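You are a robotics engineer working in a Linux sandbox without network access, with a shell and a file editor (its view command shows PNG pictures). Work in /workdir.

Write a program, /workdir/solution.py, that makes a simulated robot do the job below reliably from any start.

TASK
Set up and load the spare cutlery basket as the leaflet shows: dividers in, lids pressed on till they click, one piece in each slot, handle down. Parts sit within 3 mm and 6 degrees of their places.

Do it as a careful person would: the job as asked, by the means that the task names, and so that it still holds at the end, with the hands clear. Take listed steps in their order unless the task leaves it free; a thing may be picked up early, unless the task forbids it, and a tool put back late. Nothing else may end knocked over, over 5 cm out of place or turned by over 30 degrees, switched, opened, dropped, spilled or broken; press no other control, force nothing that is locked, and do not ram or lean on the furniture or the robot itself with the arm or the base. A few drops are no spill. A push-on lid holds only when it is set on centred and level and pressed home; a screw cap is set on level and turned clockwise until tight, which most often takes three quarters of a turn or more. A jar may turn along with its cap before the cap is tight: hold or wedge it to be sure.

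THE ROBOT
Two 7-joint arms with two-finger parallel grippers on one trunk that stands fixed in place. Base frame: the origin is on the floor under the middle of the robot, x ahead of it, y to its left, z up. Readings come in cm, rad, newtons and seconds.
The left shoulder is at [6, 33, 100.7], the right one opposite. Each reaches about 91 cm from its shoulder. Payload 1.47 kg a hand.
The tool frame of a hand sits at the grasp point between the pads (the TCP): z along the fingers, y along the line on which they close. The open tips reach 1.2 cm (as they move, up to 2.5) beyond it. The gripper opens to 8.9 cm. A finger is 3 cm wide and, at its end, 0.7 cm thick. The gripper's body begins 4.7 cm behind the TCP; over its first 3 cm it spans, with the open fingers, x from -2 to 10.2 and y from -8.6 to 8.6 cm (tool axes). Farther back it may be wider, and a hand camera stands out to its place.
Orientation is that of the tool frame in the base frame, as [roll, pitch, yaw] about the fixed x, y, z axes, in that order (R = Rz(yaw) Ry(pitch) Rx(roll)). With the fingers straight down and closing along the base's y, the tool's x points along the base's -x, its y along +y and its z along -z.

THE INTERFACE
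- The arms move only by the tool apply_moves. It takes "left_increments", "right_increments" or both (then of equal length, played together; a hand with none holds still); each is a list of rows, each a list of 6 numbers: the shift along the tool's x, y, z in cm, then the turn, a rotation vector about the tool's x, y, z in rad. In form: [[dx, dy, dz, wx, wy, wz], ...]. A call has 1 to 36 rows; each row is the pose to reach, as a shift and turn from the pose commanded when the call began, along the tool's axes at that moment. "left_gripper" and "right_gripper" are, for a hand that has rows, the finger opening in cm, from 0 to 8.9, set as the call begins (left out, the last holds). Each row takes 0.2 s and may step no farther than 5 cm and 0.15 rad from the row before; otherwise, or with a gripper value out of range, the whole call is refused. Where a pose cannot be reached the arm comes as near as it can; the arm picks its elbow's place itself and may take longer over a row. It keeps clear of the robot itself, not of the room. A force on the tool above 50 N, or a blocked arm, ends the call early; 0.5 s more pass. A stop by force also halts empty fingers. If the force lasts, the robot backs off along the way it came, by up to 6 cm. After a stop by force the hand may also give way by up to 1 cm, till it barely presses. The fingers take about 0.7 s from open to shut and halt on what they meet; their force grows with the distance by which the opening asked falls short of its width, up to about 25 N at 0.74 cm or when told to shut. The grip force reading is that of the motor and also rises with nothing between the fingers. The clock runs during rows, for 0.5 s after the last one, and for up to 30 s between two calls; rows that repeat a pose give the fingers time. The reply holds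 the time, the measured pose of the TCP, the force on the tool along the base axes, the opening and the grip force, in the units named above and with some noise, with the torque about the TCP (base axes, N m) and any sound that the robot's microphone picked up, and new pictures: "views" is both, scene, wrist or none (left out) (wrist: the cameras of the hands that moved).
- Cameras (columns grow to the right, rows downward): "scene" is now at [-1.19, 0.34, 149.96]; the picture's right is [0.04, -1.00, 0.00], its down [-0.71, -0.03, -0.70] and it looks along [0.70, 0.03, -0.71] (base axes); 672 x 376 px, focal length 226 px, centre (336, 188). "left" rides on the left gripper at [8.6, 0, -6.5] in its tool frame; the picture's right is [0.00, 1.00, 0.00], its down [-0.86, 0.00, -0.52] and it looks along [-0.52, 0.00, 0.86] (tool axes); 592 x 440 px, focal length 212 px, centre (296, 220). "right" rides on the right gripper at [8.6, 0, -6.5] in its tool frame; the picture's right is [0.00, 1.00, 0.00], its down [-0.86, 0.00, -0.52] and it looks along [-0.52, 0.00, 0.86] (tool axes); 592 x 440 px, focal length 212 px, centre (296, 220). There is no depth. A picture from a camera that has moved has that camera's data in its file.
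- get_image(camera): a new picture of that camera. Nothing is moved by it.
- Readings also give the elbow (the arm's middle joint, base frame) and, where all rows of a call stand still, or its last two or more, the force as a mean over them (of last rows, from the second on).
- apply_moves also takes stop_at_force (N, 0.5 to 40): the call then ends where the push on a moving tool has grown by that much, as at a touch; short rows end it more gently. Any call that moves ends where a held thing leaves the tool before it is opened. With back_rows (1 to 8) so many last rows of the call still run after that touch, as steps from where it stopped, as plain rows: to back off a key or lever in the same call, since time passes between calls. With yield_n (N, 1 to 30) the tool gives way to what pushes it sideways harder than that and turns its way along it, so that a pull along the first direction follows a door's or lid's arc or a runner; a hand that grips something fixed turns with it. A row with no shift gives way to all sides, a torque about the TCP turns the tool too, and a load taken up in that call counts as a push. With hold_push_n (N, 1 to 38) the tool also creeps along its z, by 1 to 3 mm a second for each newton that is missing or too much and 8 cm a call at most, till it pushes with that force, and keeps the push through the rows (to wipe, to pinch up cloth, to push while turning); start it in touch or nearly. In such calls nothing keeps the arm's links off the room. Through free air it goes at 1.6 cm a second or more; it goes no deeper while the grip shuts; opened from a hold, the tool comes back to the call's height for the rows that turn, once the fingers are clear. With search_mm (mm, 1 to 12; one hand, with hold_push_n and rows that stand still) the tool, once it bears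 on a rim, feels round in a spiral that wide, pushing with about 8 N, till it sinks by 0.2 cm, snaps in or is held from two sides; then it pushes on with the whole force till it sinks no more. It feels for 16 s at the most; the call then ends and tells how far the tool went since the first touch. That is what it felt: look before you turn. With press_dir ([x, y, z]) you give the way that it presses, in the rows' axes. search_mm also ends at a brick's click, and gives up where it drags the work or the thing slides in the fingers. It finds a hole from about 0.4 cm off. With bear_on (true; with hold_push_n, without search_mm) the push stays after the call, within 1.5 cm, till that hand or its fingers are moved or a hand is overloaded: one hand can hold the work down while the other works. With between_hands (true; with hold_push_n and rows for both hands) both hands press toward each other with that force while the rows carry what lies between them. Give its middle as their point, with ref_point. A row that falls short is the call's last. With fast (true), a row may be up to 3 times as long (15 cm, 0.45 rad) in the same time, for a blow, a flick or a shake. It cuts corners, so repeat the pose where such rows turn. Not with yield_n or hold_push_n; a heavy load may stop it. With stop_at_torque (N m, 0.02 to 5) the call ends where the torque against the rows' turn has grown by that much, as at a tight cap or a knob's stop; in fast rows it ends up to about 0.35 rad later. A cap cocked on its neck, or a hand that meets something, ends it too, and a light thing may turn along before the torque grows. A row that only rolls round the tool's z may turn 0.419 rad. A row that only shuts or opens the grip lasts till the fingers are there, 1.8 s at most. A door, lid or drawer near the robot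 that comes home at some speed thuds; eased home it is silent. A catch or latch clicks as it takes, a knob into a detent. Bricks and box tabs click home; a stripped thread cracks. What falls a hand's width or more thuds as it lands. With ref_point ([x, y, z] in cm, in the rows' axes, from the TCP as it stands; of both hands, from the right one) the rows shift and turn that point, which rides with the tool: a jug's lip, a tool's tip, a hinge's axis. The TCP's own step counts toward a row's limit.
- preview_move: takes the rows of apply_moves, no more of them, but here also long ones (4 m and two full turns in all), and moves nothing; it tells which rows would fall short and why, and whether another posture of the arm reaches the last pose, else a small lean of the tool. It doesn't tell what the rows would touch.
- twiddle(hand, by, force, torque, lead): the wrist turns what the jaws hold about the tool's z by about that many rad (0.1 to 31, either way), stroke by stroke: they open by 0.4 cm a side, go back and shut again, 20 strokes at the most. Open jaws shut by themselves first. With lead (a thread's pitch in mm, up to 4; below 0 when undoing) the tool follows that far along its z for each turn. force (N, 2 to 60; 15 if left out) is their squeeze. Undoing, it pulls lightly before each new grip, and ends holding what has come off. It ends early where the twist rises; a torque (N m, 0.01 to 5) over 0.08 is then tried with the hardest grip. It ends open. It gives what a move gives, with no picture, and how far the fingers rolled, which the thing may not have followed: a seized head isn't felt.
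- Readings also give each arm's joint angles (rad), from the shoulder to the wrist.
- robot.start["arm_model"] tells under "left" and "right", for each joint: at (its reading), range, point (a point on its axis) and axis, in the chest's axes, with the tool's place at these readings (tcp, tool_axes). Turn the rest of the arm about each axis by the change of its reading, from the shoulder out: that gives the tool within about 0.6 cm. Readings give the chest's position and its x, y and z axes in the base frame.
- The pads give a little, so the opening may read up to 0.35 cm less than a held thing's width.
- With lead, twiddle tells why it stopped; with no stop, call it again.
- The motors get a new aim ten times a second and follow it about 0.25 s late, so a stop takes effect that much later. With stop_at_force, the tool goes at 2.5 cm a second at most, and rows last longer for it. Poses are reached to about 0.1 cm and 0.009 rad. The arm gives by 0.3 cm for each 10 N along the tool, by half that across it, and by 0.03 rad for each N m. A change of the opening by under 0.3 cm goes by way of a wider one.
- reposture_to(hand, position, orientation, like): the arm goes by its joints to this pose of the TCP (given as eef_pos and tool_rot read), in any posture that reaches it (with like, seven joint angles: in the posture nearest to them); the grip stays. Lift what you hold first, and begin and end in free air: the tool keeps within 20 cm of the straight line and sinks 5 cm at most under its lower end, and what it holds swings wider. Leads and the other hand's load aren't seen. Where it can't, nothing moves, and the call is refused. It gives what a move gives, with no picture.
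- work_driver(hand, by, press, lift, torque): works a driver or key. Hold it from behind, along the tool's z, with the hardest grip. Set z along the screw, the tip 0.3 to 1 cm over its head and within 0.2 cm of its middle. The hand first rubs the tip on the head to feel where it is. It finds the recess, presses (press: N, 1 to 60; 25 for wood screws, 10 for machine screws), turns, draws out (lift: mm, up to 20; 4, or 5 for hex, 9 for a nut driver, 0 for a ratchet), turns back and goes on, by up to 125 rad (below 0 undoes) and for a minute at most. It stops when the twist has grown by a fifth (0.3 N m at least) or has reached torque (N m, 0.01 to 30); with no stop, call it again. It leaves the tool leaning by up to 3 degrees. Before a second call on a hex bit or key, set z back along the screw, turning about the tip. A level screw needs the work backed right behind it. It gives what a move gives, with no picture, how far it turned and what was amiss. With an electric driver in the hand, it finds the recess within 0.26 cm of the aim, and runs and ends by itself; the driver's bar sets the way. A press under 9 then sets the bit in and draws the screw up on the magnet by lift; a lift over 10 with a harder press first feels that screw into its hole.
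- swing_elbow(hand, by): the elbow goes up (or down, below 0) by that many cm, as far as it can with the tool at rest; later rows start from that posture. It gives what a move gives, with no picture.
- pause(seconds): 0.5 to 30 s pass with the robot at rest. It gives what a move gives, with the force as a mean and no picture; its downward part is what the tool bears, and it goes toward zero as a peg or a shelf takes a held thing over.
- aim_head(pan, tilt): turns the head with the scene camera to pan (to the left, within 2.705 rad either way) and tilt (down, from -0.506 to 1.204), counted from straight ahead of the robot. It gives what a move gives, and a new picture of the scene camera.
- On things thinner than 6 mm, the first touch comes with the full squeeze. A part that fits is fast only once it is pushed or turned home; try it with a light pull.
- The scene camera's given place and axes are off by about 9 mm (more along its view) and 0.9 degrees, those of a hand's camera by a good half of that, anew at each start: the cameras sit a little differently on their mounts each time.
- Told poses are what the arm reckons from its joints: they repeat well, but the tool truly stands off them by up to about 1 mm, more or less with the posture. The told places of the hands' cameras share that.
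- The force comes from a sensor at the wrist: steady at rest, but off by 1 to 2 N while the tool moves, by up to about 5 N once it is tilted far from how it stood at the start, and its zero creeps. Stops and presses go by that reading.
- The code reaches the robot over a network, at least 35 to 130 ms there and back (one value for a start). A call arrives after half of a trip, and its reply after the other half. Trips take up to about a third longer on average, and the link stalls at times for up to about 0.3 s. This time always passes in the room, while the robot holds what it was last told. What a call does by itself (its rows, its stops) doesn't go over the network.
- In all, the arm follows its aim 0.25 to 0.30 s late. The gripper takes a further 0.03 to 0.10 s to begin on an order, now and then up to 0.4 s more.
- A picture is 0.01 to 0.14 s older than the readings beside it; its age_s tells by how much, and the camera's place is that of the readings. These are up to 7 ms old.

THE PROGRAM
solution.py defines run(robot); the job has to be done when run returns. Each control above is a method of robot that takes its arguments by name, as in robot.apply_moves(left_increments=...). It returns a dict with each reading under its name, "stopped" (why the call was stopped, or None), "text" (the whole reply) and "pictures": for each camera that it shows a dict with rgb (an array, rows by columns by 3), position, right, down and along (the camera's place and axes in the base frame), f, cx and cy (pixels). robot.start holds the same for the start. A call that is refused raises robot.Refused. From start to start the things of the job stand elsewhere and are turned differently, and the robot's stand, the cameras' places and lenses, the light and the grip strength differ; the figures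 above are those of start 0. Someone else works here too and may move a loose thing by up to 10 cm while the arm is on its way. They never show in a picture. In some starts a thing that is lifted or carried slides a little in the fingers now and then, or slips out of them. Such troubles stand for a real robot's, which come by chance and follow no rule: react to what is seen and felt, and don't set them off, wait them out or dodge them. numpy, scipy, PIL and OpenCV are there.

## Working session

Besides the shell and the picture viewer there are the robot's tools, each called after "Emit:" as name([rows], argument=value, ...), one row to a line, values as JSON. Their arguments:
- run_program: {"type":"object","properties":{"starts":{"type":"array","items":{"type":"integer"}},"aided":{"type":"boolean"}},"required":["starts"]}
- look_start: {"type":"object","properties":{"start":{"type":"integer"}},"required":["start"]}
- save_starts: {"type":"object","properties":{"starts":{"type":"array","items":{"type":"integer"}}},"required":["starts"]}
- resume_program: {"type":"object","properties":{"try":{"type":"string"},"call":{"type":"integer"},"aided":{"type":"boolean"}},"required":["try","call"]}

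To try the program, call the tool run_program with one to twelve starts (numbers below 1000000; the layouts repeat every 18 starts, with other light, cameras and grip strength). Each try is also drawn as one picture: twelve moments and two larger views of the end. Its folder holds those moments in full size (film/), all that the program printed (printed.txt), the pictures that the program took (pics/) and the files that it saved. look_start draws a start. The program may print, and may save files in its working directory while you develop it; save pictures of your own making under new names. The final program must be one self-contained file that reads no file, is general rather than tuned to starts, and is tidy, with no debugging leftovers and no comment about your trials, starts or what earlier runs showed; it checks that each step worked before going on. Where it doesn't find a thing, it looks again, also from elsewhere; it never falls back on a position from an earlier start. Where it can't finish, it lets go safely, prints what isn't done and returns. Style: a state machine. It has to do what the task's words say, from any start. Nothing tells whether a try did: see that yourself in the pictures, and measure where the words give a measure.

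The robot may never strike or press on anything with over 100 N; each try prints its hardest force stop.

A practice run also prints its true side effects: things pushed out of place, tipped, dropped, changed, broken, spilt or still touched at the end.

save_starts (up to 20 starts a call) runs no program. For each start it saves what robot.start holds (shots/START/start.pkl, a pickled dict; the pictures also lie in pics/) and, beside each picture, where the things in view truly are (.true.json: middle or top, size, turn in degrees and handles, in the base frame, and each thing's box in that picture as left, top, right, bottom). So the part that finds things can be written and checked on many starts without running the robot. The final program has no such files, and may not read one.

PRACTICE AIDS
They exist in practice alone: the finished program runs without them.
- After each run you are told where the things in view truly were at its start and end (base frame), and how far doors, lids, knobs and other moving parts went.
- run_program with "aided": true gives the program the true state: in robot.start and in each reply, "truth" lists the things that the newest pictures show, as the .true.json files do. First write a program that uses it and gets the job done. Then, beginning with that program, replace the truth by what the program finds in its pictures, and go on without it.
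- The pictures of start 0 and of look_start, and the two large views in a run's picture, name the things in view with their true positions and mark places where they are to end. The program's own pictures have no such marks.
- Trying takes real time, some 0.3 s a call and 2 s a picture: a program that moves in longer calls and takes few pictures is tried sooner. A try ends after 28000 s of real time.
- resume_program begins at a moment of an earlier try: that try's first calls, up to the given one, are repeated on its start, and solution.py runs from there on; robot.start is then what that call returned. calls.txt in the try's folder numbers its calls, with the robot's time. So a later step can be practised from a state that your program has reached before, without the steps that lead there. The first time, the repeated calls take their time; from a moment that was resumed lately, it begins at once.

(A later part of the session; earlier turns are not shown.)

```bash
cd /workdir && cat src/d_arm.py src/e_bench.py
```

```text
# ---------------------------------------------------------------- moving

class Trouble(Exception):
    """A step did not go as planned."""


class Refusal(Trouble):
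    """The robot would not or could not make a move."""


class Displaced(Trouble):
    """The basket is not where it was."""


class Part:
    """One part: its kind, and its pose on the table or, while it is held, in the tool frame."""

    def __init__(self, kind, pose):
        self.kind, self.pose = kind, pose

    def boxes(self, frame=np.eye(4), margin=0.0):
        return boxes_at(frame @ self.pose, self.kind.boxes, margin)


class Linkage:
    """An arm's joints: where they put the tool, and which angles suit a pose best."""

    # The easy range of each joint, the strain per radian beyond it, and the strain per radian within.
    EASY = np.array([(-1.4, -0.9, -1.0, 1.15, -1.5, -0.9, -2.5), (1.4, 1.3, 1.0, 2.7, 1.5, 1.8, 2.5)])
    BEYOND = np.array((1.0, 1.0, 1.0, 3.3, 1.0, 2.0, 3.0))
    WITHIN = np.array((0.05, 0.05, 0.45, 0.0, 0.3, 0.05, 0.1))
    SEEDS = np.array([(0, 0.3, 0, 1.7, swivel, bend, roll) for swivel, bend in ((0, 1), (1.3, 0.6), (-1.3, 0.6))
                      for roll in (-2, 0, 2)], float)

    def __init__(self, model, chest):
        self.rest, self.limits = np.array(model["at"]), np.array(model["range"]).T + ((0.12,), (-0.12,))
        self.limits[0, 3] = 0.7
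        self.points = placed(chest, model["point"])
        self.axes = unit(np.array(model["axis"])) @ chest[:3, :3].T
        self.tool = chest @ pose_of(model["tcp"], np.transpose(model["tool_axes"]))

    def forward(self, angles):
        """For each row of angles: the tool's pose, and each joint's point and axis."""
        frames, points, axes = np.tile(np.eye(4), (len(angles), 1, 1)), [], []
        for point, axis, change in zip(self.points, self.axes, (angles - self.rest).T):
            points.append(frames[:, :3, :3] @ point + frames[:, :3, 3])
            axes.append(frames[:, :3, :3] @ axis)
            joint = np.tile(np.eye(4), (len(angles), 1, 1))
            joint[:, :3, :3] = Rotation.from_rotvec(change[:, None] * axis).as_matrix()
            joint[:, :3, 3] = point - joint[:, :3, :3] @ point
            frames = frames @ joint
        return frames @ self.tool, np.stack(points, 1), np.stack(axes, 1)

    def solve(self, goals, angles, ease=(3.0,) * 22):
        """From these angles on, reach each goal, easing the joints on the way; gives angles and strains."""
        for weight in (*ease, *[0.003] * 8):
            tools, points, axes = self.forward(angles)
            twist = Rotation.from_matrix(goals[:, :3, :3] @ tools[:, :3, :3].transpose(0, 2, 1)).as_rotvec()
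            miss = np.c_[goals[:, :3, 3] - tools[:, :3, 3], 20 * twist]
            effect = np.concatenate([np.cross(axes, tools[:, None, :3, 3] - points), 20 * axes], 2)
            beyond = angles - np.clip(angles, *self.EASY)
            slope = self.BEYOND ** 2 * beyond + self.WITHIN ** 2 * angles
            stiffness = weight * (self.BEYOND ** 2 * (beyond != 0) + self.WITHIN ** 2) + 1
            step = np.linalg.solve(effect @ effect.transpose(0, 2, 1) + stiffness[:, None] * np.eye(7),
                                   effect @ miss[..., None] - weight * slope[..., None])[..., 0]
            angles = np.clip(angles + step / np.maximum(np.abs(step).max(1, keepdims=True) / 0.4, 1), *self.limits)
        strains = ((self.BEYOND * beyond) ** 2 + (self.WITHIN * angles) ** 2).sum(1)
        return angles, np.where(np.linalg.norm(miss, axis=1) < 0.15, strains, np.inf)

    def postures(self, goals):
        """For each goal, the angles and strains of the postures that the seeds lead to."""
        angles, strains = self.solve(np.repeat(goals, len(self.SEEDS), 0), np.tile(self.SEEDS, (len(goals), 1)))
        return angles.reshape(len(goals), -1, 7), strains.reshape(len(goals), -1)

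    def strains(self, goals):
        """How hard each goal is to reach: about 0 if easy, over 2 if awkward, infinite if out of reach."""
        return self.postures(goals)[1].min(1)

    def swings(self, first, last, count):
        """That many swings from one posture to another, each ending on the straight line between them.

        Gives each one's last pose and angles, and the tool's way; nothing if the tool would stray far.
        """
        angles = np.linspace(first, last, count + 1)
        poses = self.forward(angles)[0]
        poses[:, :3, 3] = np.linspace(poses[0, :3, 3], poses[-1, :3, 3], count + 1)
        angles, strains = self.solve(poses, angles, ease=(0.003,) * 6)
        ways = [self.forward(np.linspace(*pair, 24 // count + 1))[0] for pair in zip(angles, angles[1:])]
        for places in (way[:, :3, 3] for way in ways):
            astray = np.linalg.norm(places - np.linspace(places[0], places[-1], len(places)), axis=1).max()
            if astray > 16 or places[:, 2].min() < places[[0, -1], 2].min() - 4 or np.isinf(strains[1:]).any():
                return [], []
        return list(zip(poses[1:], angles[1:])), np.concatenate(ways)


class Link:
    """The robot's controls, and the newest readings."""

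    def __init__(self, robot):
        self.robot, self.readings = robot, dict(robot.start)

    def call(self, control, **arguments):
        try:
            reply = getattr(self.robot, control)(**arguments)
        except self.robot.Refused as refusal:
            raise Refusal(f"{control} was refused: {refusal}") from None
        self.readings.update(reply)
        return reply


class Arm:
    """One arm, with its camera and what it holds."""

    # How far to rise before a swing, to sink after it, and to draw back toward the robot for it.
    DETOURS = ((0, 0, 0), (0, 5, 0), (5, 0, 0), (5, 5, 0), (10, 0, 0), (10, 5, 0), (5, 10, 0), (10, 10, 0), (10, 5, 6),
               (10, 10, 6), (16, 5, 0), (16, 10, 0), (16, 10, 10), (22, 10, 0), (22, 18, 0), (22, 18, 10),
               (22, 22, 16))

    def __init__(self, link, side):
        readings = link.readings
        self.link, self.side, self.sign = link, side, 1 if side == "left" else -1
        self.linkage = Linkage(readings["arm_model"][side],
                               pose_of(readings["chest position"], np.transpose(readings["chest axes"])))
        self.correction, self.load, self.heard = np.eye(4), None, ""
        self.scatter = np.zeros(3)

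    def reading(self, name):
        return np.array(self.link.readings[f"{self.side}_{name}"], float)

    @property
    def pose(self):
        return pose_of(self.reading("eef_pos"), Rotation.from_euler("xyz", self.reading("tool_rot")).as_matrix())

    @property
    def opening(self):
        return float(self.reading("gripper_width"))

    @property
    def aim(self):
        """The pose last commanded, from which rows count: the tool stands a little off it."""
        return shift(*-self.scatter) @ self.pose

    def boxes(self):
        """The hand and what it holds, in the tool frame."""
        return hand_boxes(self.opening) + (self.load.boxes() if self.load else [])

    def holding_at(self, pose):
        """The tool's pose that brings the load to this pose."""
        return pose @ inverse(self.load.pose)

    def pads(self):
        """The place between the pads, in the load's frame: there it slides and tilts most easily."""
        return shift(*placed(inverse(self.load.pose), (0, 0, 1.5)))

    def sight_load(self, view, spread, screens=(), reach=10.0, shape=None):
        """Measure how the load, or that shape of it, sits in the fingers."""
        kind = self.load.kind
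        fit = refine(view, self.pose @ self.load.pose, shape or kind, spread, screens, reach, self.pads())
        if fit.share < 0.35:
            raise Trouble(f"the {kind.name} does not sit in the fingers as it should")
        self.load.pose = inverse(self.pose) @ fit.pose

    def match_load(self, views, spans, screens=(), head=True):
        """Find how far a piece has slid and tilted in the fingers."""
        pose = match_piece(views, self.pose @ self.load.pose, self.load.kind, self.pads(), spans, screens, head)
        self.load.pose = inverse(self.pose) @ pose

    def sight_hanging(self, view):
        """Measure how a piece hangs from its head.  A small twist is hard to tell, so little of it is believed."""
        self.match_load([view], (1.2, 0, 14), head=False)
        self.sight_load(view, (0.03, 0.1, 0.05, 0.01, 1, 2), reach=6.0)
        twist = twist_of(view, self.pose @ self.load.pose, self.load.kind)
        self.load.pose = self.load.pose @ turn("x", np.clip(twist ** 3 / (twist ** 2 + 9), -12, 12))

    def feel_load(self, lower, view):
        """The load's origin hangs that much lower than it seemed, on the same line of sight."""
        pose = self.pose @ self.load.pose
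        sight = (pose - self.pose @ inverse(view.tool) @ view.camera)[:3, 3]
        self.load.pose = inverse(self.pose) @ shift(*sight * -lower / sight[2]) @ pose

    def look(self):
        picture = self.link.call("get_image", camera=self.side)["pictures"][self.side]
        return View(picture, self.pose, self.opening, self.correction)

    def order(self, control, goal, **arguments):
        """Give an order that moves the arm to a goal; tells whether a touch ended it."""
        moving = apart(self.pose, goal)[0] > 0.3
        reply = self.link.call(control, **arguments)
        miss = self.pose[:3, 3] - goal[:3, 3]
        self.scatter = 0.65 * miss * (np.linalg.norm(miss) < 0.2)
        self.heard += reply["text"]
        lost = "left the tool" in reply["text"]
        if self.load and (self.opening < 0.15 or lost and f"({self.side} hand)" in reply["text"]):
            self.load = None
            raise Trouble("the part slipped out of the fingers")
        if "out of reach" in reply["text"]:
            raise Refusal(f"the {self.side} arm fell short")
        if moving and (lost or reply["stopped"] and "stop_at_force" not in arguments):
            raise Trouble(f"the {self.side} arm was stopped: {reply['stopped']}")
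        return bool(reply["stopped"])

    def move(self, *legs, grip=None, limit=None):
        """Go straight to each (pose, cm per row) in turn; tells whether a touch of limit N ended it."""
        waypoints = [self.aim]
        for goal, pace in legs:
            start, step = waypoints[-1], step_between(waypoints[-1], goal)
            count = int(np.ceil(max(np.linalg.norm(step[:3]) / pace, np.linalg.norm(step[3:]) / 0.1) - 1e-3))
            waypoints += [start @ nudge(step * (index + 1) / count) for index in range(count)]
        waypoints = waypoints[1:] + waypoints[-1:]
        options = {"stop_at_force": limit} if limit else {}
        if grip is not None:
            options[f"{self.side}_gripper"] = grip
        for first in range(0, len(waypoints), 36):
            rows = waypoints[first:first + 36]
            options[f"{self.side}_increments"] = [step_between(self.aim, pose).tolist() for pose in rows]
            if self.order("apply_moves", rows[-1], **options):
                return True
        return False

    def open(self, opening):
        self.load = None
        if abs(self.opening - opening) > 0.3:
            self.move(grip=opening)

    def close(self, load, width):
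        """Shut the fingers on a part of this width."""
        self.move(grip=0.0)
        if not max(width - 0.4, 0.2) < self.opening < width + 0.3:
            raise Trouble(f"the fingers did not get hold of the {load.kind.name}")
        self.load = load

    def back_off(self):
        """Let go of anything but the load, and rise till the hand and the load are well above the lids."""
        self.move(grip=0.0 if self.load else min(self.opening + 1.2, 8.8))
        lowest = placed(self.pose, skin(self.boxes()))[:, 2].min()
        rise = MAT_Z + BASKET.top + (4 if self.load else 9) - lowest
        if rise > 0:
            self.move((raised(self.pose, rise), 2))

    def travel(self, goal, obstacles):
        """Swing by the joints to a pose, in shorter swings if the robot will not make a long one."""
        try:
            self.follow(*self.route(goal, obstacles, (1, 3)))
        except Refusal:
            self.follow(*self.route(goal, obstacles, (3,)))

    def follow(self, before, swings, after):
        if before:
            self.move(*[(pose, 3.5) for pose in before])
        for pose, angles in swings:
            self.order("reposture_to", pose, hand=self.side, position=pose[:3, 3].tolist(), like=angles.tolist(),
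                       orientation=Rotation.from_matrix(pose[:3, :3]).as_euler("xyz").tolist())
        if after:
            self.move(*[(pose, 3.0) for pose in after])

    def route(self, goal, obstacles, counts):
        """A free way to a pose: straight moves as far as need be, one of counts swings, and straight moves."""
        starts = np.array([shift(-back, 0, rise) @ self.pose for rise, _, back in self.DETOURS])
        ends = np.array([shift(-back / 2, 0, fall) @ goal for _, fall, back in self.DETOURS])
        now = np.tile(self.reading("joint angles"), (len(starts), 1))
        firsts, first_strains = self.linkage.solve(starts, now, ease=(0.003,) * 6)
        choices, strains = self.linkage.postures(np.array([goal]))
        choice = np.argmin(strains[0] + 0.12 * np.abs(choices[0] - now[0]).max(1))
        lasts, last_strains = self.linkage.solve(ends, np.tile(choices[0, choice], (len(ends), 1)), ease=(3.0,) * 4)
        points = skin(self.boxes(), 1.5)

        def room(tools):
            return clearance(np.vstack([placed(tool, points) for tool in tools]), obstacles)

        for wanted, count, (index, (rise, fall, back)) in product((3.0, 1.5), counts, enumerate(self.DETOURS)):
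            if np.isinf(last_strains[index]) or (rise and np.isinf(first_strains[index])):
                continue
            needed = min(wanted, room([starts[index], ends[index]]) - 0.2)
            swings, way = self.linkage.swings(firsts[index], lasts[index], count) if needed > 1.0 else ([], [])
            if swings and room(way) >= needed:
                return ([raised(starts[0], rise - back / 2), starts[index]] if rise else [],
                        swings[:-1] + [(ends[index], lasts[index])],
                        [raised(goal, fall - back / 4), goal] if fall else [])
        raise Trouble(f"the {self.side} arm found no free way")


# ---------------------------------------------------------------- what is known of the table

TABLE = box((25, 130), (-90, 90), (MAT_Z - 10, MAT_Z))
# The room that the leaflet may take up, in the frame of the basket as first found.
LEAFLET = box((10.5, 45), (-35, 35), (0, 27))


def camera_at(place, way, lean):
    """The tool's pose that puts its camera at a place, toward the heading way and leaning that way."""
    return shift(*place) @ turn("z", way) @ hand_over(0, 0, lean, depth=0) @ shift(-8.6, 0, 6.5)


def middle_of(part):
    return placed(part.pose, part.kind.boxes[0].pose[:3, 3])


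def settled(pose):
    """A part's measured pose, taken as level unless it clearly tilts."""
    return pose if pose[2, 2] < np.cos(np.radians(3.5)) else levelled(pose, pose[2, 3])


class Bench:
    """The basket, the parts that are in it and those that are loose, as last seen."""

    def __init__(self):
        self.basket = self.home = self.front = None
        self.loose, self.holders, self.fitted = [], [], []

    def obstacles(self, but=None):
        """Everything on the table but one loose part."""
        if self.basket is None:
            return [box((25, 130), (-90, 90), (MAT_Z, MAT_Z + 12))]
        boxes = self.holders + boxes_at(self.home, [LEAFLET]) + boxes_at(self.basket, BASKET.body)
        boxes += [one for part in self.fitted for one in part.boxes(self.basket)]
        return boxes + [one for part in self.loose if part is not but for one in part.boxes()]

    def note_loose(self, parts):
        """Take these for the loose parts; the first ones seen also tell where the stands and rails are."""
        self.loose = sorted(parts, key=lambda part: -part.pose[1, 3])
        if self.front is None:
            self.holders = [one for part in parts for one in boxes_at(settled(part.pose), part.kind.holder)]
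            dividers = [part.pose[:3, 3] for part in parts if part.kind is DIVIDER]
            self.front = shift(*np.median(dividers or [placed(self.basket, (-16, 0, 0))], axis=0))

    def standing(self, frame):
        """The boxes of the cutlery that stands in the basket."""
        return [one for part in self.fitted if part.kind in PIECES for one in part.boxes(frame)]

    def fit_basket(self, view, guess, spread, screens=()):
        assembly = Assembly([(part.kind, part.pose) for part in self.fitted if part.kind not in PIECES])
        return refine(view, guess, assembly, spread, list(screens) + self.standing(guess), 10.0, shift(z=BASKET.top))

    def find_basket(self, view, centre):
        """Look for the basket all round a place; tells whether it is there."""
        guesses = guess_baskets(view, centre) + ([] if self.basket is None else [self.basket])
        fits = [self.fit_basket(view, guess, (1, 1, 0.7, 1, 1, 3)) for guess in guesses]
        pose, share = max(fits, key=lambda fit: fit.share, default=(None, 0))
        if share > 0.55:
            self.basket = levelled(pose @ shift(z=BASKET.top), MAT_Z)
            self.home = self.basket if self.home is None else self.home
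        return share > 0.55

    def sight_basket(self, view, screens=()):
        """The basket's pose as this picture shows it."""
        fit = self.fit_basket(view, self.basket, (0.5, 0.5, 0.15, 0.3, 0.3, 2), screens)
        if fit.share < 0.5:
            raise Displaced("the basket is not where it was")
        self.basket = levelled(fit.pose @ shift(z=BASKET.top), MAT_Z)
        return levelled(fit.pose @ shift(z=BASKET.top), fit.pose[2, 3])

    def sight_lid(self, view, place):
        """The basket's pose, that of a lid near this place in the basket's frame, and the share seen of it."""
        basket = self.sight_basket(view, boxes_at(self.basket @ place, LID.boxes, 0.2))
        fit = refine(view, basket @ place, LID, (0.4, 0.4, 0.4, 3, 3, 3))
        return basket, inverse(basket) @ fit.pose, fit.share


def crowding(points, obstacles, wanted):
    """A cost for points that come nearer to something than wanted; infinite where they touch."""
    room = clearance(points, obstacles)
    return 3 * max(1 - room / wanted, 0) if room > 0 else np.inf


def reach_costs(arm, tools, rise):
    """The arm's strain at each tool pose and that much above it, whichever is more."""
    goals = np.array([(tool, raised(tool, rise)) for tool in tools])
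    return arm.linkage.strains(goals.reshape(-1, 4, 4)).reshape(-1, 2).max(1)


def grip_costs(arm, pose, grips):
    """How well the arm can hold a part at this pose with each grip."""
    return reach_costs(arm, [pose @ grip.tool for grip in grips], 10) + [grip.dislike for grip in grips]


def cheapest(options, costs, aim):
    if not np.isfinite(costs).any():
        raise Trouble(f"there is no way to {aim}")
    return options[int(np.argmin(costs))]
```

```bash
cd /workdir && cat src/f_job.py
```

```text
# ---------------------------------------------------------------- the job

class State(Enum):
    FIND_BASKET = auto()
    CALIBRATE = auto()
    INSPECT = auto()
    SEARCH = auto()
    CHOOSE = auto()
    PICK = auto()
    LAY_DOWN = auto()
    INSERT_DIVIDER = auto()
    SET_LID = auto()
    PRESS_LID = auto()
    HAND_OVER = auto()
    INSERT_PIECE = auto()
    RECOVER = auto()
    FINISH = auto()
    DONE = auto()


# Which arm takes which loose part, by which end and grip, and whether only to pass it to the other arm.
Plan = namedtuple("Plan", "arm part flip grip relay")

MOST_TROUBLES = 6


class Job:
    """The state machine.  Each state has a method of its name, which gives the next state."""

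    def __init__(self, robot):
        link = Link(robot)
        self.arms = [Arm(link, "left"), Arm(link, "right")]
        self.bench, self.todo = Bench(), list(STEPS)
        self.parked, self.calibrated = [], []
        self.plan = self.arm = None
        self.troubles, self.searches = [], 0

    def run(self, state=State.FIND_BASKET):
        while state is not State.DONE:
            try:
                state = getattr(self, state.name.lower())()
            except Trouble as trouble:
                print(f"{self.todo[0].label if self.todo else 'at the end'}: {trouble}")
                self.troubles.append(trouble)
                state = State.RECOVER

    # ------------------------------------------------------------ helpers

    @property
    def step(self):
        return self.todo[0]

    def other(self, arm):
        return self.arms[arm is self.arms[0]]

    def go(self, arm, goal):
        """Bring one hand to a pose, with the other out of the way unless it offers a part."""
        other = self.other(arm)
        if not other.load:
            self.park(other)
        self.parked = [side for side in self.parked if side != arm.side]
        arm.travel(goal, [TABLE] + self.bench.obstacles() + boxes_at(other.pose, other.boxes()))

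    def park(self, arm):
        if arm.side not in self.parked:
            other = self.other(arm)
            arm.travel(camera_at((40, 40 * arm.sign, MAT_Z + 39), -40 * arm.sign, 15),
                       [TABLE] + self.bench.obstacles() + boxes_at(other.pose, other.boxes()))
            self.parked.append(arm.side)

    def look_from(self, place, lean=31):
        """A picture from a place, straight down unless the hand leans more, by the hand that gets there best."""
        arms = [arm for arm in self.arms if arm.load] or self.arms
        options = [(arm, camera_at(place, way, lean)) for arm in arms for way in (0, -35 * arm.sign)]
        costs = [arm.linkage.strains(np.array([tool]))[0] + 0.02 * abs(place[1] - 33 * arm.sign)
                 + 0.01 * abs(heading(tool)) for arm, tool in options]
        arm, tool = cheapest(options, costs, "look there")
        if not arm.load:
            arm.open(0.0)
        self.go(arm, tool)
        return arm.look()

    def lid_place(self):
        """Where the lid of this step's bay lies on the basket."""
        return next(part.pose for part in self.bench.fitted
                    if part.kind is LID and abs(part.pose[1, 3] - self.step.place[1, 3]) < 1)

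    def pressing(self, arm, pose):
        """The tool's pose with its finger tips on top of this step's divider or lid, near the middle."""
        top = self.step.kind.top
        presses = [Grip(hand_over(1.5 * np.cos(np.radians(lean)), top + corner_drop(lean), lean), dislike)
                   for lean, dislike in ((20, 0.0), (30, 0.2), (42, 0.6))]
        return pose @ cheapest(presses, grip_costs(arm, pose, presses), "press there").tool

    def step_done(self, pose):
        self.bench.fitted.append(Part(self.todo.pop(0).kind, pose))
        self.troubles, self.searches = [], 0
        return State.CHOOSE

    # ------------------------------------------------------------ finding

    def find_basket(self):
        middle = np.array((68, -4)) if self.bench.basket is None else self.bench.basket[:2, 3]
        for x, y in middle + ((0, 0), (0, 24), (0, -24), (10, 0), (-10, 0)):
            if self.bench.find_basket(self.look_from((x - 14, y, MAT_Z + 40)), (x, y)):
                if self.arm:
                    return self.use_load() if self.arm.load else State.INSPECT
                return State.CALIBRATE
        raise Trouble("the basket is nowhere to be seen")

    def calibrate(self):
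        """Each hand looks at the basket's rim from several sides, to learn how its camera sits."""
        for arm in sorted(self.arms, key=lambda arm: arm.side in self.parked):
            if arm.side in self.calibrated:
                continue
            side = arm.sign
            tools = [camera_at(placed(self.bench.basket, (x, y * side, BASKET.top + z)), way * side, lean)
                     for x, y, z, way, lean in ((-5, 2, 20, 0, 31), (-10, 10, 20, -90, 45),
                                                (-18, 4, 13, -170, -35), (-11, 13, 17, 90, -10))]
            arm.open(0.0)
            views = []
            for tool, strain in zip(tools, arm.linkage.strains(np.array(tools))):
                if np.isfinite(strain):
                    self.go(arm, tool)
                    views.append(arm.look())
            arm.correction, fit = calibrate(views, self.bench.basket)
            if len(views) < 2 or fit.share < 0.5:
                raise Trouble(f"the {arm.side} camera's pictures of the basket do not agree")
            self.bench.basket = levelled(fit.pose, MAT_Z)
            self.calibrated.append(arm.side)
        return State.SEARCH

    def inspect(self):
        """After trouble, look or feel whether this step's part has come to its place all the same."""
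        arm, kind, place = self.arm, self.step.kind, self.step.place
        if kind in PIECES:
            view = self.look_from(placed(self.bench.basket, (place[0, 3] - 20, place[1, 3], 27)), lean=55)
            there = stands_out(view, kind, self.bench.sight_basket(view) @ place)
            return self.step_done(place) if there else State.SEARCH
        tool = self.pressing(arm, self.bench.basket @ place)
        arm.open(0.0)
        self.go(arm, raised(tool, 8))
        arm.move((raised(tool, 1), 0.5), (raised(tool, -1), 0.2), limit=5)
        height = arm.pose[2, 3] - tool[2, 3]
        arm.move((raised(tool, max(height, 0) + 7) @ shift(-5), 3))
        if kind is LID:
            return State.PRESS_LID if -0.5 < height < 1.0 else State.SEARCH
        return self.step_done(place) if abs(height) < 0.45 else State.SEARCH

    def search(self):
        """Look the table over for loose parts, each time from other places."""
        x, z, y = ((-21, 32, 33), (-12, 38, 26), (-26, 27, 38))[self.searches % 3]
        self.searches += 1
        kinds, parts = {step.kind for step in self.todo}, []
        stretches = [(y, 33), (0, 0), (-y, -33)]
        for camera_y, middle_y in stretches[::-1] if "left" in self.parked else stretches:
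            view = self.look_from(placed(self.bench.home, (x, camera_y, z)))
            centre, size = placed(self.bench.home, (-8, middle_y, 0))[:2], (24, 26 if middle_y else 16)
            for kind in kinds:
                for pose in find_parts(view, kind, centre, size, self.bench.basket):
                    part = Part(kind, pose)
                    if clearance([middle_of(part)], [one for known in parts for one in known.boxes()]) > 0.6:
                        parts.append(part)
        self.bench.note_loose(parts)
        return State.CHOOSE

    # ------------------------------------------------------------ taking a part

    def choose(self):
        """Settle the part, arm and grip for the next step."""
        if not self.todo:
            return State.FINISH
        kind, place = self.step.kind, self.bench.basket @ self.step.place
        parts = [part for part in self.bench.loose if part.kind is kind]
        if not parts and self.searches < 3:
            return State.SEARCH
        if not parts:
            raise Trouble(f"no loose {kind.name} is to be seen")
        plans, costs = [], []
        for rank, part in enumerate(parts):
            grips, obstacles = kind.grips(part.pose), self.bench.obstacles(but=part)
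            last_grips = kind.head_grips() if kind in PIECES else grips
            for arm in self.arms:
                own, others = (grip_costs(one, place, last_grips) for one in (arm, self.other(arm)))
                direct, relayed = (others.min(), own.min()) if kind in PIECES else (own, others.min())
                for flip in (0,) if kind in PIECES else (0, 180):
                    pose = settled(part.pose) @ turn("z", flip)
                    taking = grip_costs(arm, pose, grips) + rank + [
                        crowding(placed(pose @ grip.tool, skin(hand_boxes(kind.opening))), obstacles, 0.6)
                        for grip in grips]
                    for relay, finishing in ((False, direct), (True, relayed + 3)):
                        plans += [Plan(arm, part, flip, grip, relay) for grip in range(len(grips))]
                        costs += list(taking + finishing)
            if min(costs) < rank + 4.5:
                break
        self.plan = cheapest(plans, costs, f"take a {kind.name}")
        self.arm, self.plan.arm.heard = self.plan.arm, ""
        return State.PICK

    def pick(self):
        """Look at the part again from just above, then take it."""
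        arm, part, flip, grip, _ = self.plan
        kind, planned = part.kind, settled(part.pose) @ turn("z", flip)
        arm.open(kind.opening)
        self.go(arm, raised(planned @ kind.grips(planned)[grip].tool, 9))
        centre = middle_of(part)
        view = arm.look()
        near = [pose for pose in find_parts(view, kind, centre[:2], (9, 9), self.bench.basket, planned)
                if np.linalg.norm(middle_of(Part(kind, pose)) - centre) < 2]
        if not near:
            raise Trouble(f"the {kind.name} is not where it was")
        if kind in PIECES:
            ends = [settled(lying_pose(view, near[0], kind))]
        else:
            ends = [settled(near[0]) @ turn("z", way) for way in (0, 180)]
        part.pose = min(ends, key=lambda pose: apart(pose, planned)[1])
        if apart(part.pose, planned)[1] > 15:
            return State.CHOOSE
        tool = part.pose @ kind.grips(part.pose)[grip].tool
        arm.move((raised(tool, 3), 3))
        if arm.move((raised(tool, 0.6), 0.5), (tool, 0.2), limit=4):
            if arm.pose[2, 3] > tool[2, 3] + 0.4:
                raise Trouble(f"the fingers met something above the {kind.name}")
            arm.move((raised(arm.pose, 0.08), 1))
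        tool = raised(tool, arm.pose[2, 3] - tool[2, 3])
        arm.close(Part(kind, inverse(tool) @ part.pose), kind.width)
        self.bench.loose.remove(part)
        arm.move((raised(tool, 2), 1), (raised(tool, 6), 2.5))
        return self.use_load()

    def use_load(self):
        """The state that goes on with the part in the hand."""
        if self.arm is not self.plan.arm:
            return State.INSERT_PIECE
        if self.plan.relay:
            return State.LAY_DOWN
        return {DIVIDER: State.INSERT_DIVIDER, LID: State.SET_LID}.get(self.step.kind, State.HAND_OVER)

    def lay_down(self):
        """Put the part down, to be taken by the other hand or anew by the same one."""
        self.set_aside(self.arm, self.other(self.plan.arm) if self.plan.relay else self.plan.arm)
        return State.CHOOSE

    def set_aside(self, arm, taker):
        """Set the load on a free spot before the basket, where the taker can pick it up."""
        kind, obstacles = arm.load.kind, self.bench.obstacles()
        if kind in PIECES:
            lying, ways = shift(-kind.length / 2, 0, kind.half_thickness), (90, -90)
        else:
            lying, ways = np.eye(4), (0, 60, -60)
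        spots = [levelled(self.bench.front @ shift(x, y), MAT_Z) @ turn("z", way) @ lying
                 for x in (0, -2.5) for y in range(-24, 25, 6) for way in ways]
        points = skin(hand_boxes(arm.opening + 1.4) + arm.load.boxes())
        costs = np.array([crowding(placed(arm.holding_at(spot), points), obstacles, 1.0) for spot in spots])
        costs += reach_costs(arm, [arm.holding_at(spot) for spot in spots], 6)
        for index in np.flatnonzero(np.isfinite(costs)):
            costs[index] += grip_costs(taker, spots[index], kind.grips(spots[index])).min()
            costs[index] += 0.02 * np.linalg.norm(spots[index][:2, 3] - arm.pose[:2, 3])
        spot = cheapest(spots, costs, f"lay the {kind.name} down")
        tool = arm.holding_at(spot)
        self.go(arm, raised(tool, 6))
        fingers = placed(tool, skin(hand_boxes(arm.opening)))[:, 2].min()
        tool = raised(tool, max(MAT_Z - fingers, 0))
        arm.move((raised(tool, 1.5), 2.5))
        arm.move((raised(tool, 0.6), 0.5), (raised(tool, -1), 0.15), limit=3)
        arm.open(arm.opening + 1.4)
        self.bench.loose.insert(0, Part(kind, spot))
        arm.move((raised(tool, 8), 3))

    # ------------------------------------------------------------ dividers and lids

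    def insert_divider(self):
        arm, place = self.arm, self.step.place
        mouth = BASKET.top - BASKET.floor
        before = raised(arm.holding_at(self.bench.basket @ place @ shift(-17.5)), mouth + 2)
        self.go(arm, before)
        for aside in ((0, 0), (0.12, 0), (-0.12, 0), (0, 0.12), (0, -0.12)):
            arm.sight_load(arm.look(), (0.4, 0.15, 0.1, 0.1, 0.3, 0.5))
            arm.move((raised(arm.holding_at(self.bench.basket @ place), mouth + 2), 3))
            basket = self.bench.sight_basket(arm.look(), arm.load.boxes(arm.pose, 0.15))
            seat = arm.holding_at(basket @ shift(*aside) @ place)
            arm.move((raised(seat, mouth + 0.5), 1))
            if not arm.move((raised(seat, mouth - 1.2), 0.15), limit=4):
                break
            arm.move((raised(seat, mouth + 2), 1), (before, 3))
        else:
            raise Trouble("the divider does not go into its grooves")
        arm.move((raised(seat, 0.6), 0.5), (raised(seat, -0.4), 0.15), limit=6)
        if arm.pose[2, 3] > seat[2, 3] + 0.4:
            raise Trouble("the divider sticks half way")
        arm.open(DIVIDER.opening)
        arm.move((raised(seat, 8), 3))
        view = arm.look()
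        goal = self.bench.sight_basket(view) @ place
        fit = refine(view, goal, DIVIDER, (0.1, 0.3, 0.3, 0.1, 2, 2), reach=4.0, pivot=shift(z=DIVIDER.top))
        if fit.share < 0.4 or apart(fit.pose, goal)[0] > 0.5:
            raise Trouble("the divider is not seen in its grooves")
        return self.step_done(place)

    def set_lid(self):
        """Lower the lid over its two pegs; if it comes to rest on top of them, lift it and aim anew."""
        arm, place = self.arm, self.step.place
        self.go(arm, raised(arm.holding_at(self.bench.basket @ place), 3.5))
        for aside in ((0, 0), (0, 0), (0, 0), (0.25, 0), (-0.25, 0), (0, 0.25), (0, -0.25)):
            view = arm.look()
            arm.sight_load(view, (0.4, 0.2, 0.3, 1, 5, 1))
            basket = self.bench.sight_basket(view, arm.load.boxes(arm.pose, 0.15))
            seat = arm.holding_at(basket @ shift(*aside) @ place)
            distance, angle = apart(arm.pose, raised(seat, 3.2))
            if distance < 0.9 and angle < 2.5:
                arm.move((raised(seat, 1.3), 1))
                arm.move((raised(seat, -0.3), 0.1), limit=5)
                if arm.pose[2, 3] < seat[2, 3] + 0.5:
                    break
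            arm.move((raised(seat, 3), 1))
        else:
            raise Trouble("the lid does not go over its pegs")
        arm.open(LID.opening)
        arm.move((raised(seat, 7), 3))
        return State.PRESS_LID

    def press_lid(self):
        """Press on the lid's middle, beside the slot, till it clicks."""
        arm, place = self.arm, self.step.place
        basket, lid, share = self.bench.sight_lid(arm.look(), place)
        if share < 0.5 or np.linalg.norm((lid - place)[:2, 3]) > 0.35:
            raise Trouble("the lid is not seen over its pegs")
        tool = self.pressing(arm, basket @ place)
        arm.move((raised(tool, 4), 3), grip=2.6)
        for force in (20, 30):
            arm.move((raised(tool, 0.9), 2))
            arm.move((raised(tool, -1.5), 0.12), limit=force)
            if "snap" in arm.heard or "click" in arm.heard:
                break
        else:
            raise Trouble("the lid did not click")
        arm.move((raised(tool, 7) @ shift(-5), 3))
        _, lid, share = self.bench.sight_lid(arm.look(), place)
        if share < 0.5 or apart(lid, place)[0] > 0.35:
            raise Trouble("the lid is not home")
        return self.step_done(shift(*lid[:2, 3], BASKET.top))

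    # ------------------------------------------------------------ cutlery

    def hand_over(self):
        """One hand offers the piece level over the mat, and the other takes it by the head."""
        giver, taker = self.arm, self.other(self.arm)
        kind, obstacles = giver.load.kind, [TABLE] + self.bench.obstacles()
        opening, grips = kind.head.width + 1.2, kind.head_grips()
        hand = skin(hand_boxes(opening))
        giving = boxes_at(inverse(giver.load.pose), hand_boxes(kind.opening))
        costs = grip_costs(taker, self.bench.basket @ self.step.place, grips)
        costs += [crowding(placed(grip.tool, hand), giving, 1.5) for grip in grips]
        grip = cheapest(grips, costs, "take the piece over").tool
        offers = [levelled(self.bench.front @ shift(0, y), MAT_Z + 7) @ turn("z", way * taker.sign) @ shift(-9)
                  for y in range(-12, 13, 6) for way in (90, 110)]
        points = np.vstack([placed(grip, hand), skin(giving)])
        costs = reach_costs(giver, [giver.holding_at(offer) for offer in offers], 5)
        costs += reach_costs(taker, [offer @ grip for offer in offers], 8)
        costs += [crowding(placed(offer, points), obstacles, 2.5) + 0.01 * abs(abs(heading(offer)) - 90)
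                  for offer in offers]
        offer = cheapest(offers, costs, "offer the piece")
        self.go(giver, giver.holding_at(offer))
        taker.open(opening)
        self.go(taker, offer @ grip @ shift(z=-5.5))
        for _ in range(4):
            hands = [one for arm in self.arms for one in boxes_at(arm.pose, hand_boxes(arm.opening), 0.15)]
            views = giver.look(), taker.look()
            giver.match_load(views, (1.5, 0.6, 24), hands)
            giver.sight_load(views[0], (0.15, 0.2, 0.1, 0.5, 0.5, 0.7), hands, 6.0)
            giver.sight_load(views[1], (0.15, 0.2, 0.1, 0.3, 1.5, 0.3), hands, 10.0, kind.head)
            tool = giver.pose @ giver.load.pose @ grip
            distance, angle = apart(tool, offer @ grip)
            if distance < 1.0 and angle < 4:
                break
            giver.move((giver.holding_at(offer), 1.5))
        else:
            raise Trouble("the piece does not stay as it is offered")
        taker.move((tool @ shift(z=-3.5), 2))
        if taker.move((tool, 0.5), limit=4):
            raise Trouble("the fingers met the piece's head")
        taker.close(Part(kind, inverse(grip)), kind.head.width)
        self.arm = taker
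        giver.open(kind.opening)
        giver.move((raised(giver.pose, 6) @ shift(z=-1), 2.5))
        return State.INSERT_PIECE

    def insert_piece(self):
        """Lower the handle into its slot leaning, one corner first; draw that to the walls and right it."""
        arm, kind, along = self.arm, self.step.kind, self.step.place[0, 3]
        slot = shift(along, 0, BASKET.floor - BASKET.top) @ turn("y", -90)
        corner = shift(along - kind.half_thickness, -kind.width / 2, LID.top)

        def holding(x, y, z, lean=1.0):
            """The tool's pose for the handle's corner this far from its place in the slot's mouth."""
            leaning = corner @ shift(x, y, z) @ turn("y", -14 * lean) @ turn("x", 10 * lean) @ inverse(corner)
            return arm.holding_at(lid @ leaning @ raised(slot, MOUTH))

        lid = self.bench.basket @ self.lid_place()
        self.go(arm, holding(-10.5 - along, 0, 3.5))
        view = arm.look()
        arm.sight_hanging(view)
        self.bench.sight_basket(view, arm.load.boxes(arm.pose, 0.15))
        basket = self.bench.basket
        lid = basket @ self.lid_place()
        arm.move((holding(LID.slots[-1] - along, 0.35, 3.3), 2.5), (holding(0.33, 0.35, 1.8), 1.5))
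        for x in (0.33, 0.33, 0.33, 0.0, 0.6):
            view = arm.look()
            arm.sight_hanging(view)
            lid, share = refine(view, basket @ self.lid_place(), LID, (0.15, 0.15, 0.01, 0.01, 0.01, 0.5),
                                arm.load.boxes(arm.pose, 0.15) + self.bench.standing(basket), 5.0)
            if share < 0.4:
                raise Displaced("the slot is not where it was")
            distance, angle = apart(arm.pose, holding(0.33, 0.35, 1.8))
            if distance < 1.2 and angle < 4:
                if arm.move((holding(x, 0.35, 0.7), 0.4), (holding(x, 0.35, -1.0), 0.1), limit=2.5):
                    arm.feel_load(0.8 * (arm.pose - holding(x, 0.35, -0.19))[2, 3], view)
                z = (arm.pose - holding(x, 0.35, 0))[2, 3]
                righting = [(holding(-0.2, -0.2, z - 0.6 * part, 1 - part), 2) for part in (0.25, 0.5, 0.75, 1)]
                if not arm.move((holding(-0.2, -0.2, z), 0.15), *righting, (holding(0, 0, z - 1.4, 0), 0.3), limit=7):
                    break
                arm.move((raised(arm.pose, 2), 0.5))
            arm.move((holding(0.33, 0.35, 1.8), 1.5))
        else:
            raise Trouble("the handle does not go into its slot")
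        seat, opening = arm.holding_at(lid @ slot), kind.head.width + 1.0
        hand, standing = skin(hand_boxes(opening), 0.4), self.bench.standing(basket)
        height = next((height for height in np.arange(0.2, 4, 0.25)
                       if clearance(placed(raised(seat, height), hand), standing) > 0.4), 4.0)
        arm.move((raised(seat, height), 0.5), limit=5)
        if arm.pose[2, 3] > seat[2, 3] + height + 2:
            raise Trouble("the handle sticks in its slot")
        arm.open(opening)
        arm.move((arm.pose @ shift(z=-4), 2), (raised(arm.pose @ shift(z=-6), 2), 2.5))
        view = arm.look()
        if not stands_out(view, kind, self.bench.sight_basket(view) @ self.lid_place() @ slot):
            raise Trouble("the piece is not seen in its slot")
        return self.step_done(self.lid_place() @ slot)

    # ------------------------------------------------------------ trouble, and the end

    def recover(self):
        """Get the hands clear; then put down what is held, or take stock of the table anew."""
        if len(self.troubles) > MOST_TROUBLES:
            return State.FINISH
        for arm in sorted(self.arms, key=lambda arm: bool(arm.load)):
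            if arm.side not in self.parked:
                arm.back_off()
        self.searches = 0
        held = self.arm and self.arm.load
        if held and held.kind is not DIVIDER and not isinstance(self.troubles[-1], Displaced):
            return State.LAY_DOWN
        return State.FIND_BASKET

    def finish(self):
        undone = [step.label for step in self.todo]
        print("Not done: " + ", ".join(undone) if undone else "The basket is set up and loaded.")
        for arm in self.arms:
            try:
                if arm.load:
                    self.set_aside(arm, arm)
                self.park(arm)
            except Trouble as trouble:
                print(f"The {arm.side} hand stays where it is: {trouble}")
        return State.DONE


def run(robot):
    Job(robot).run()
```

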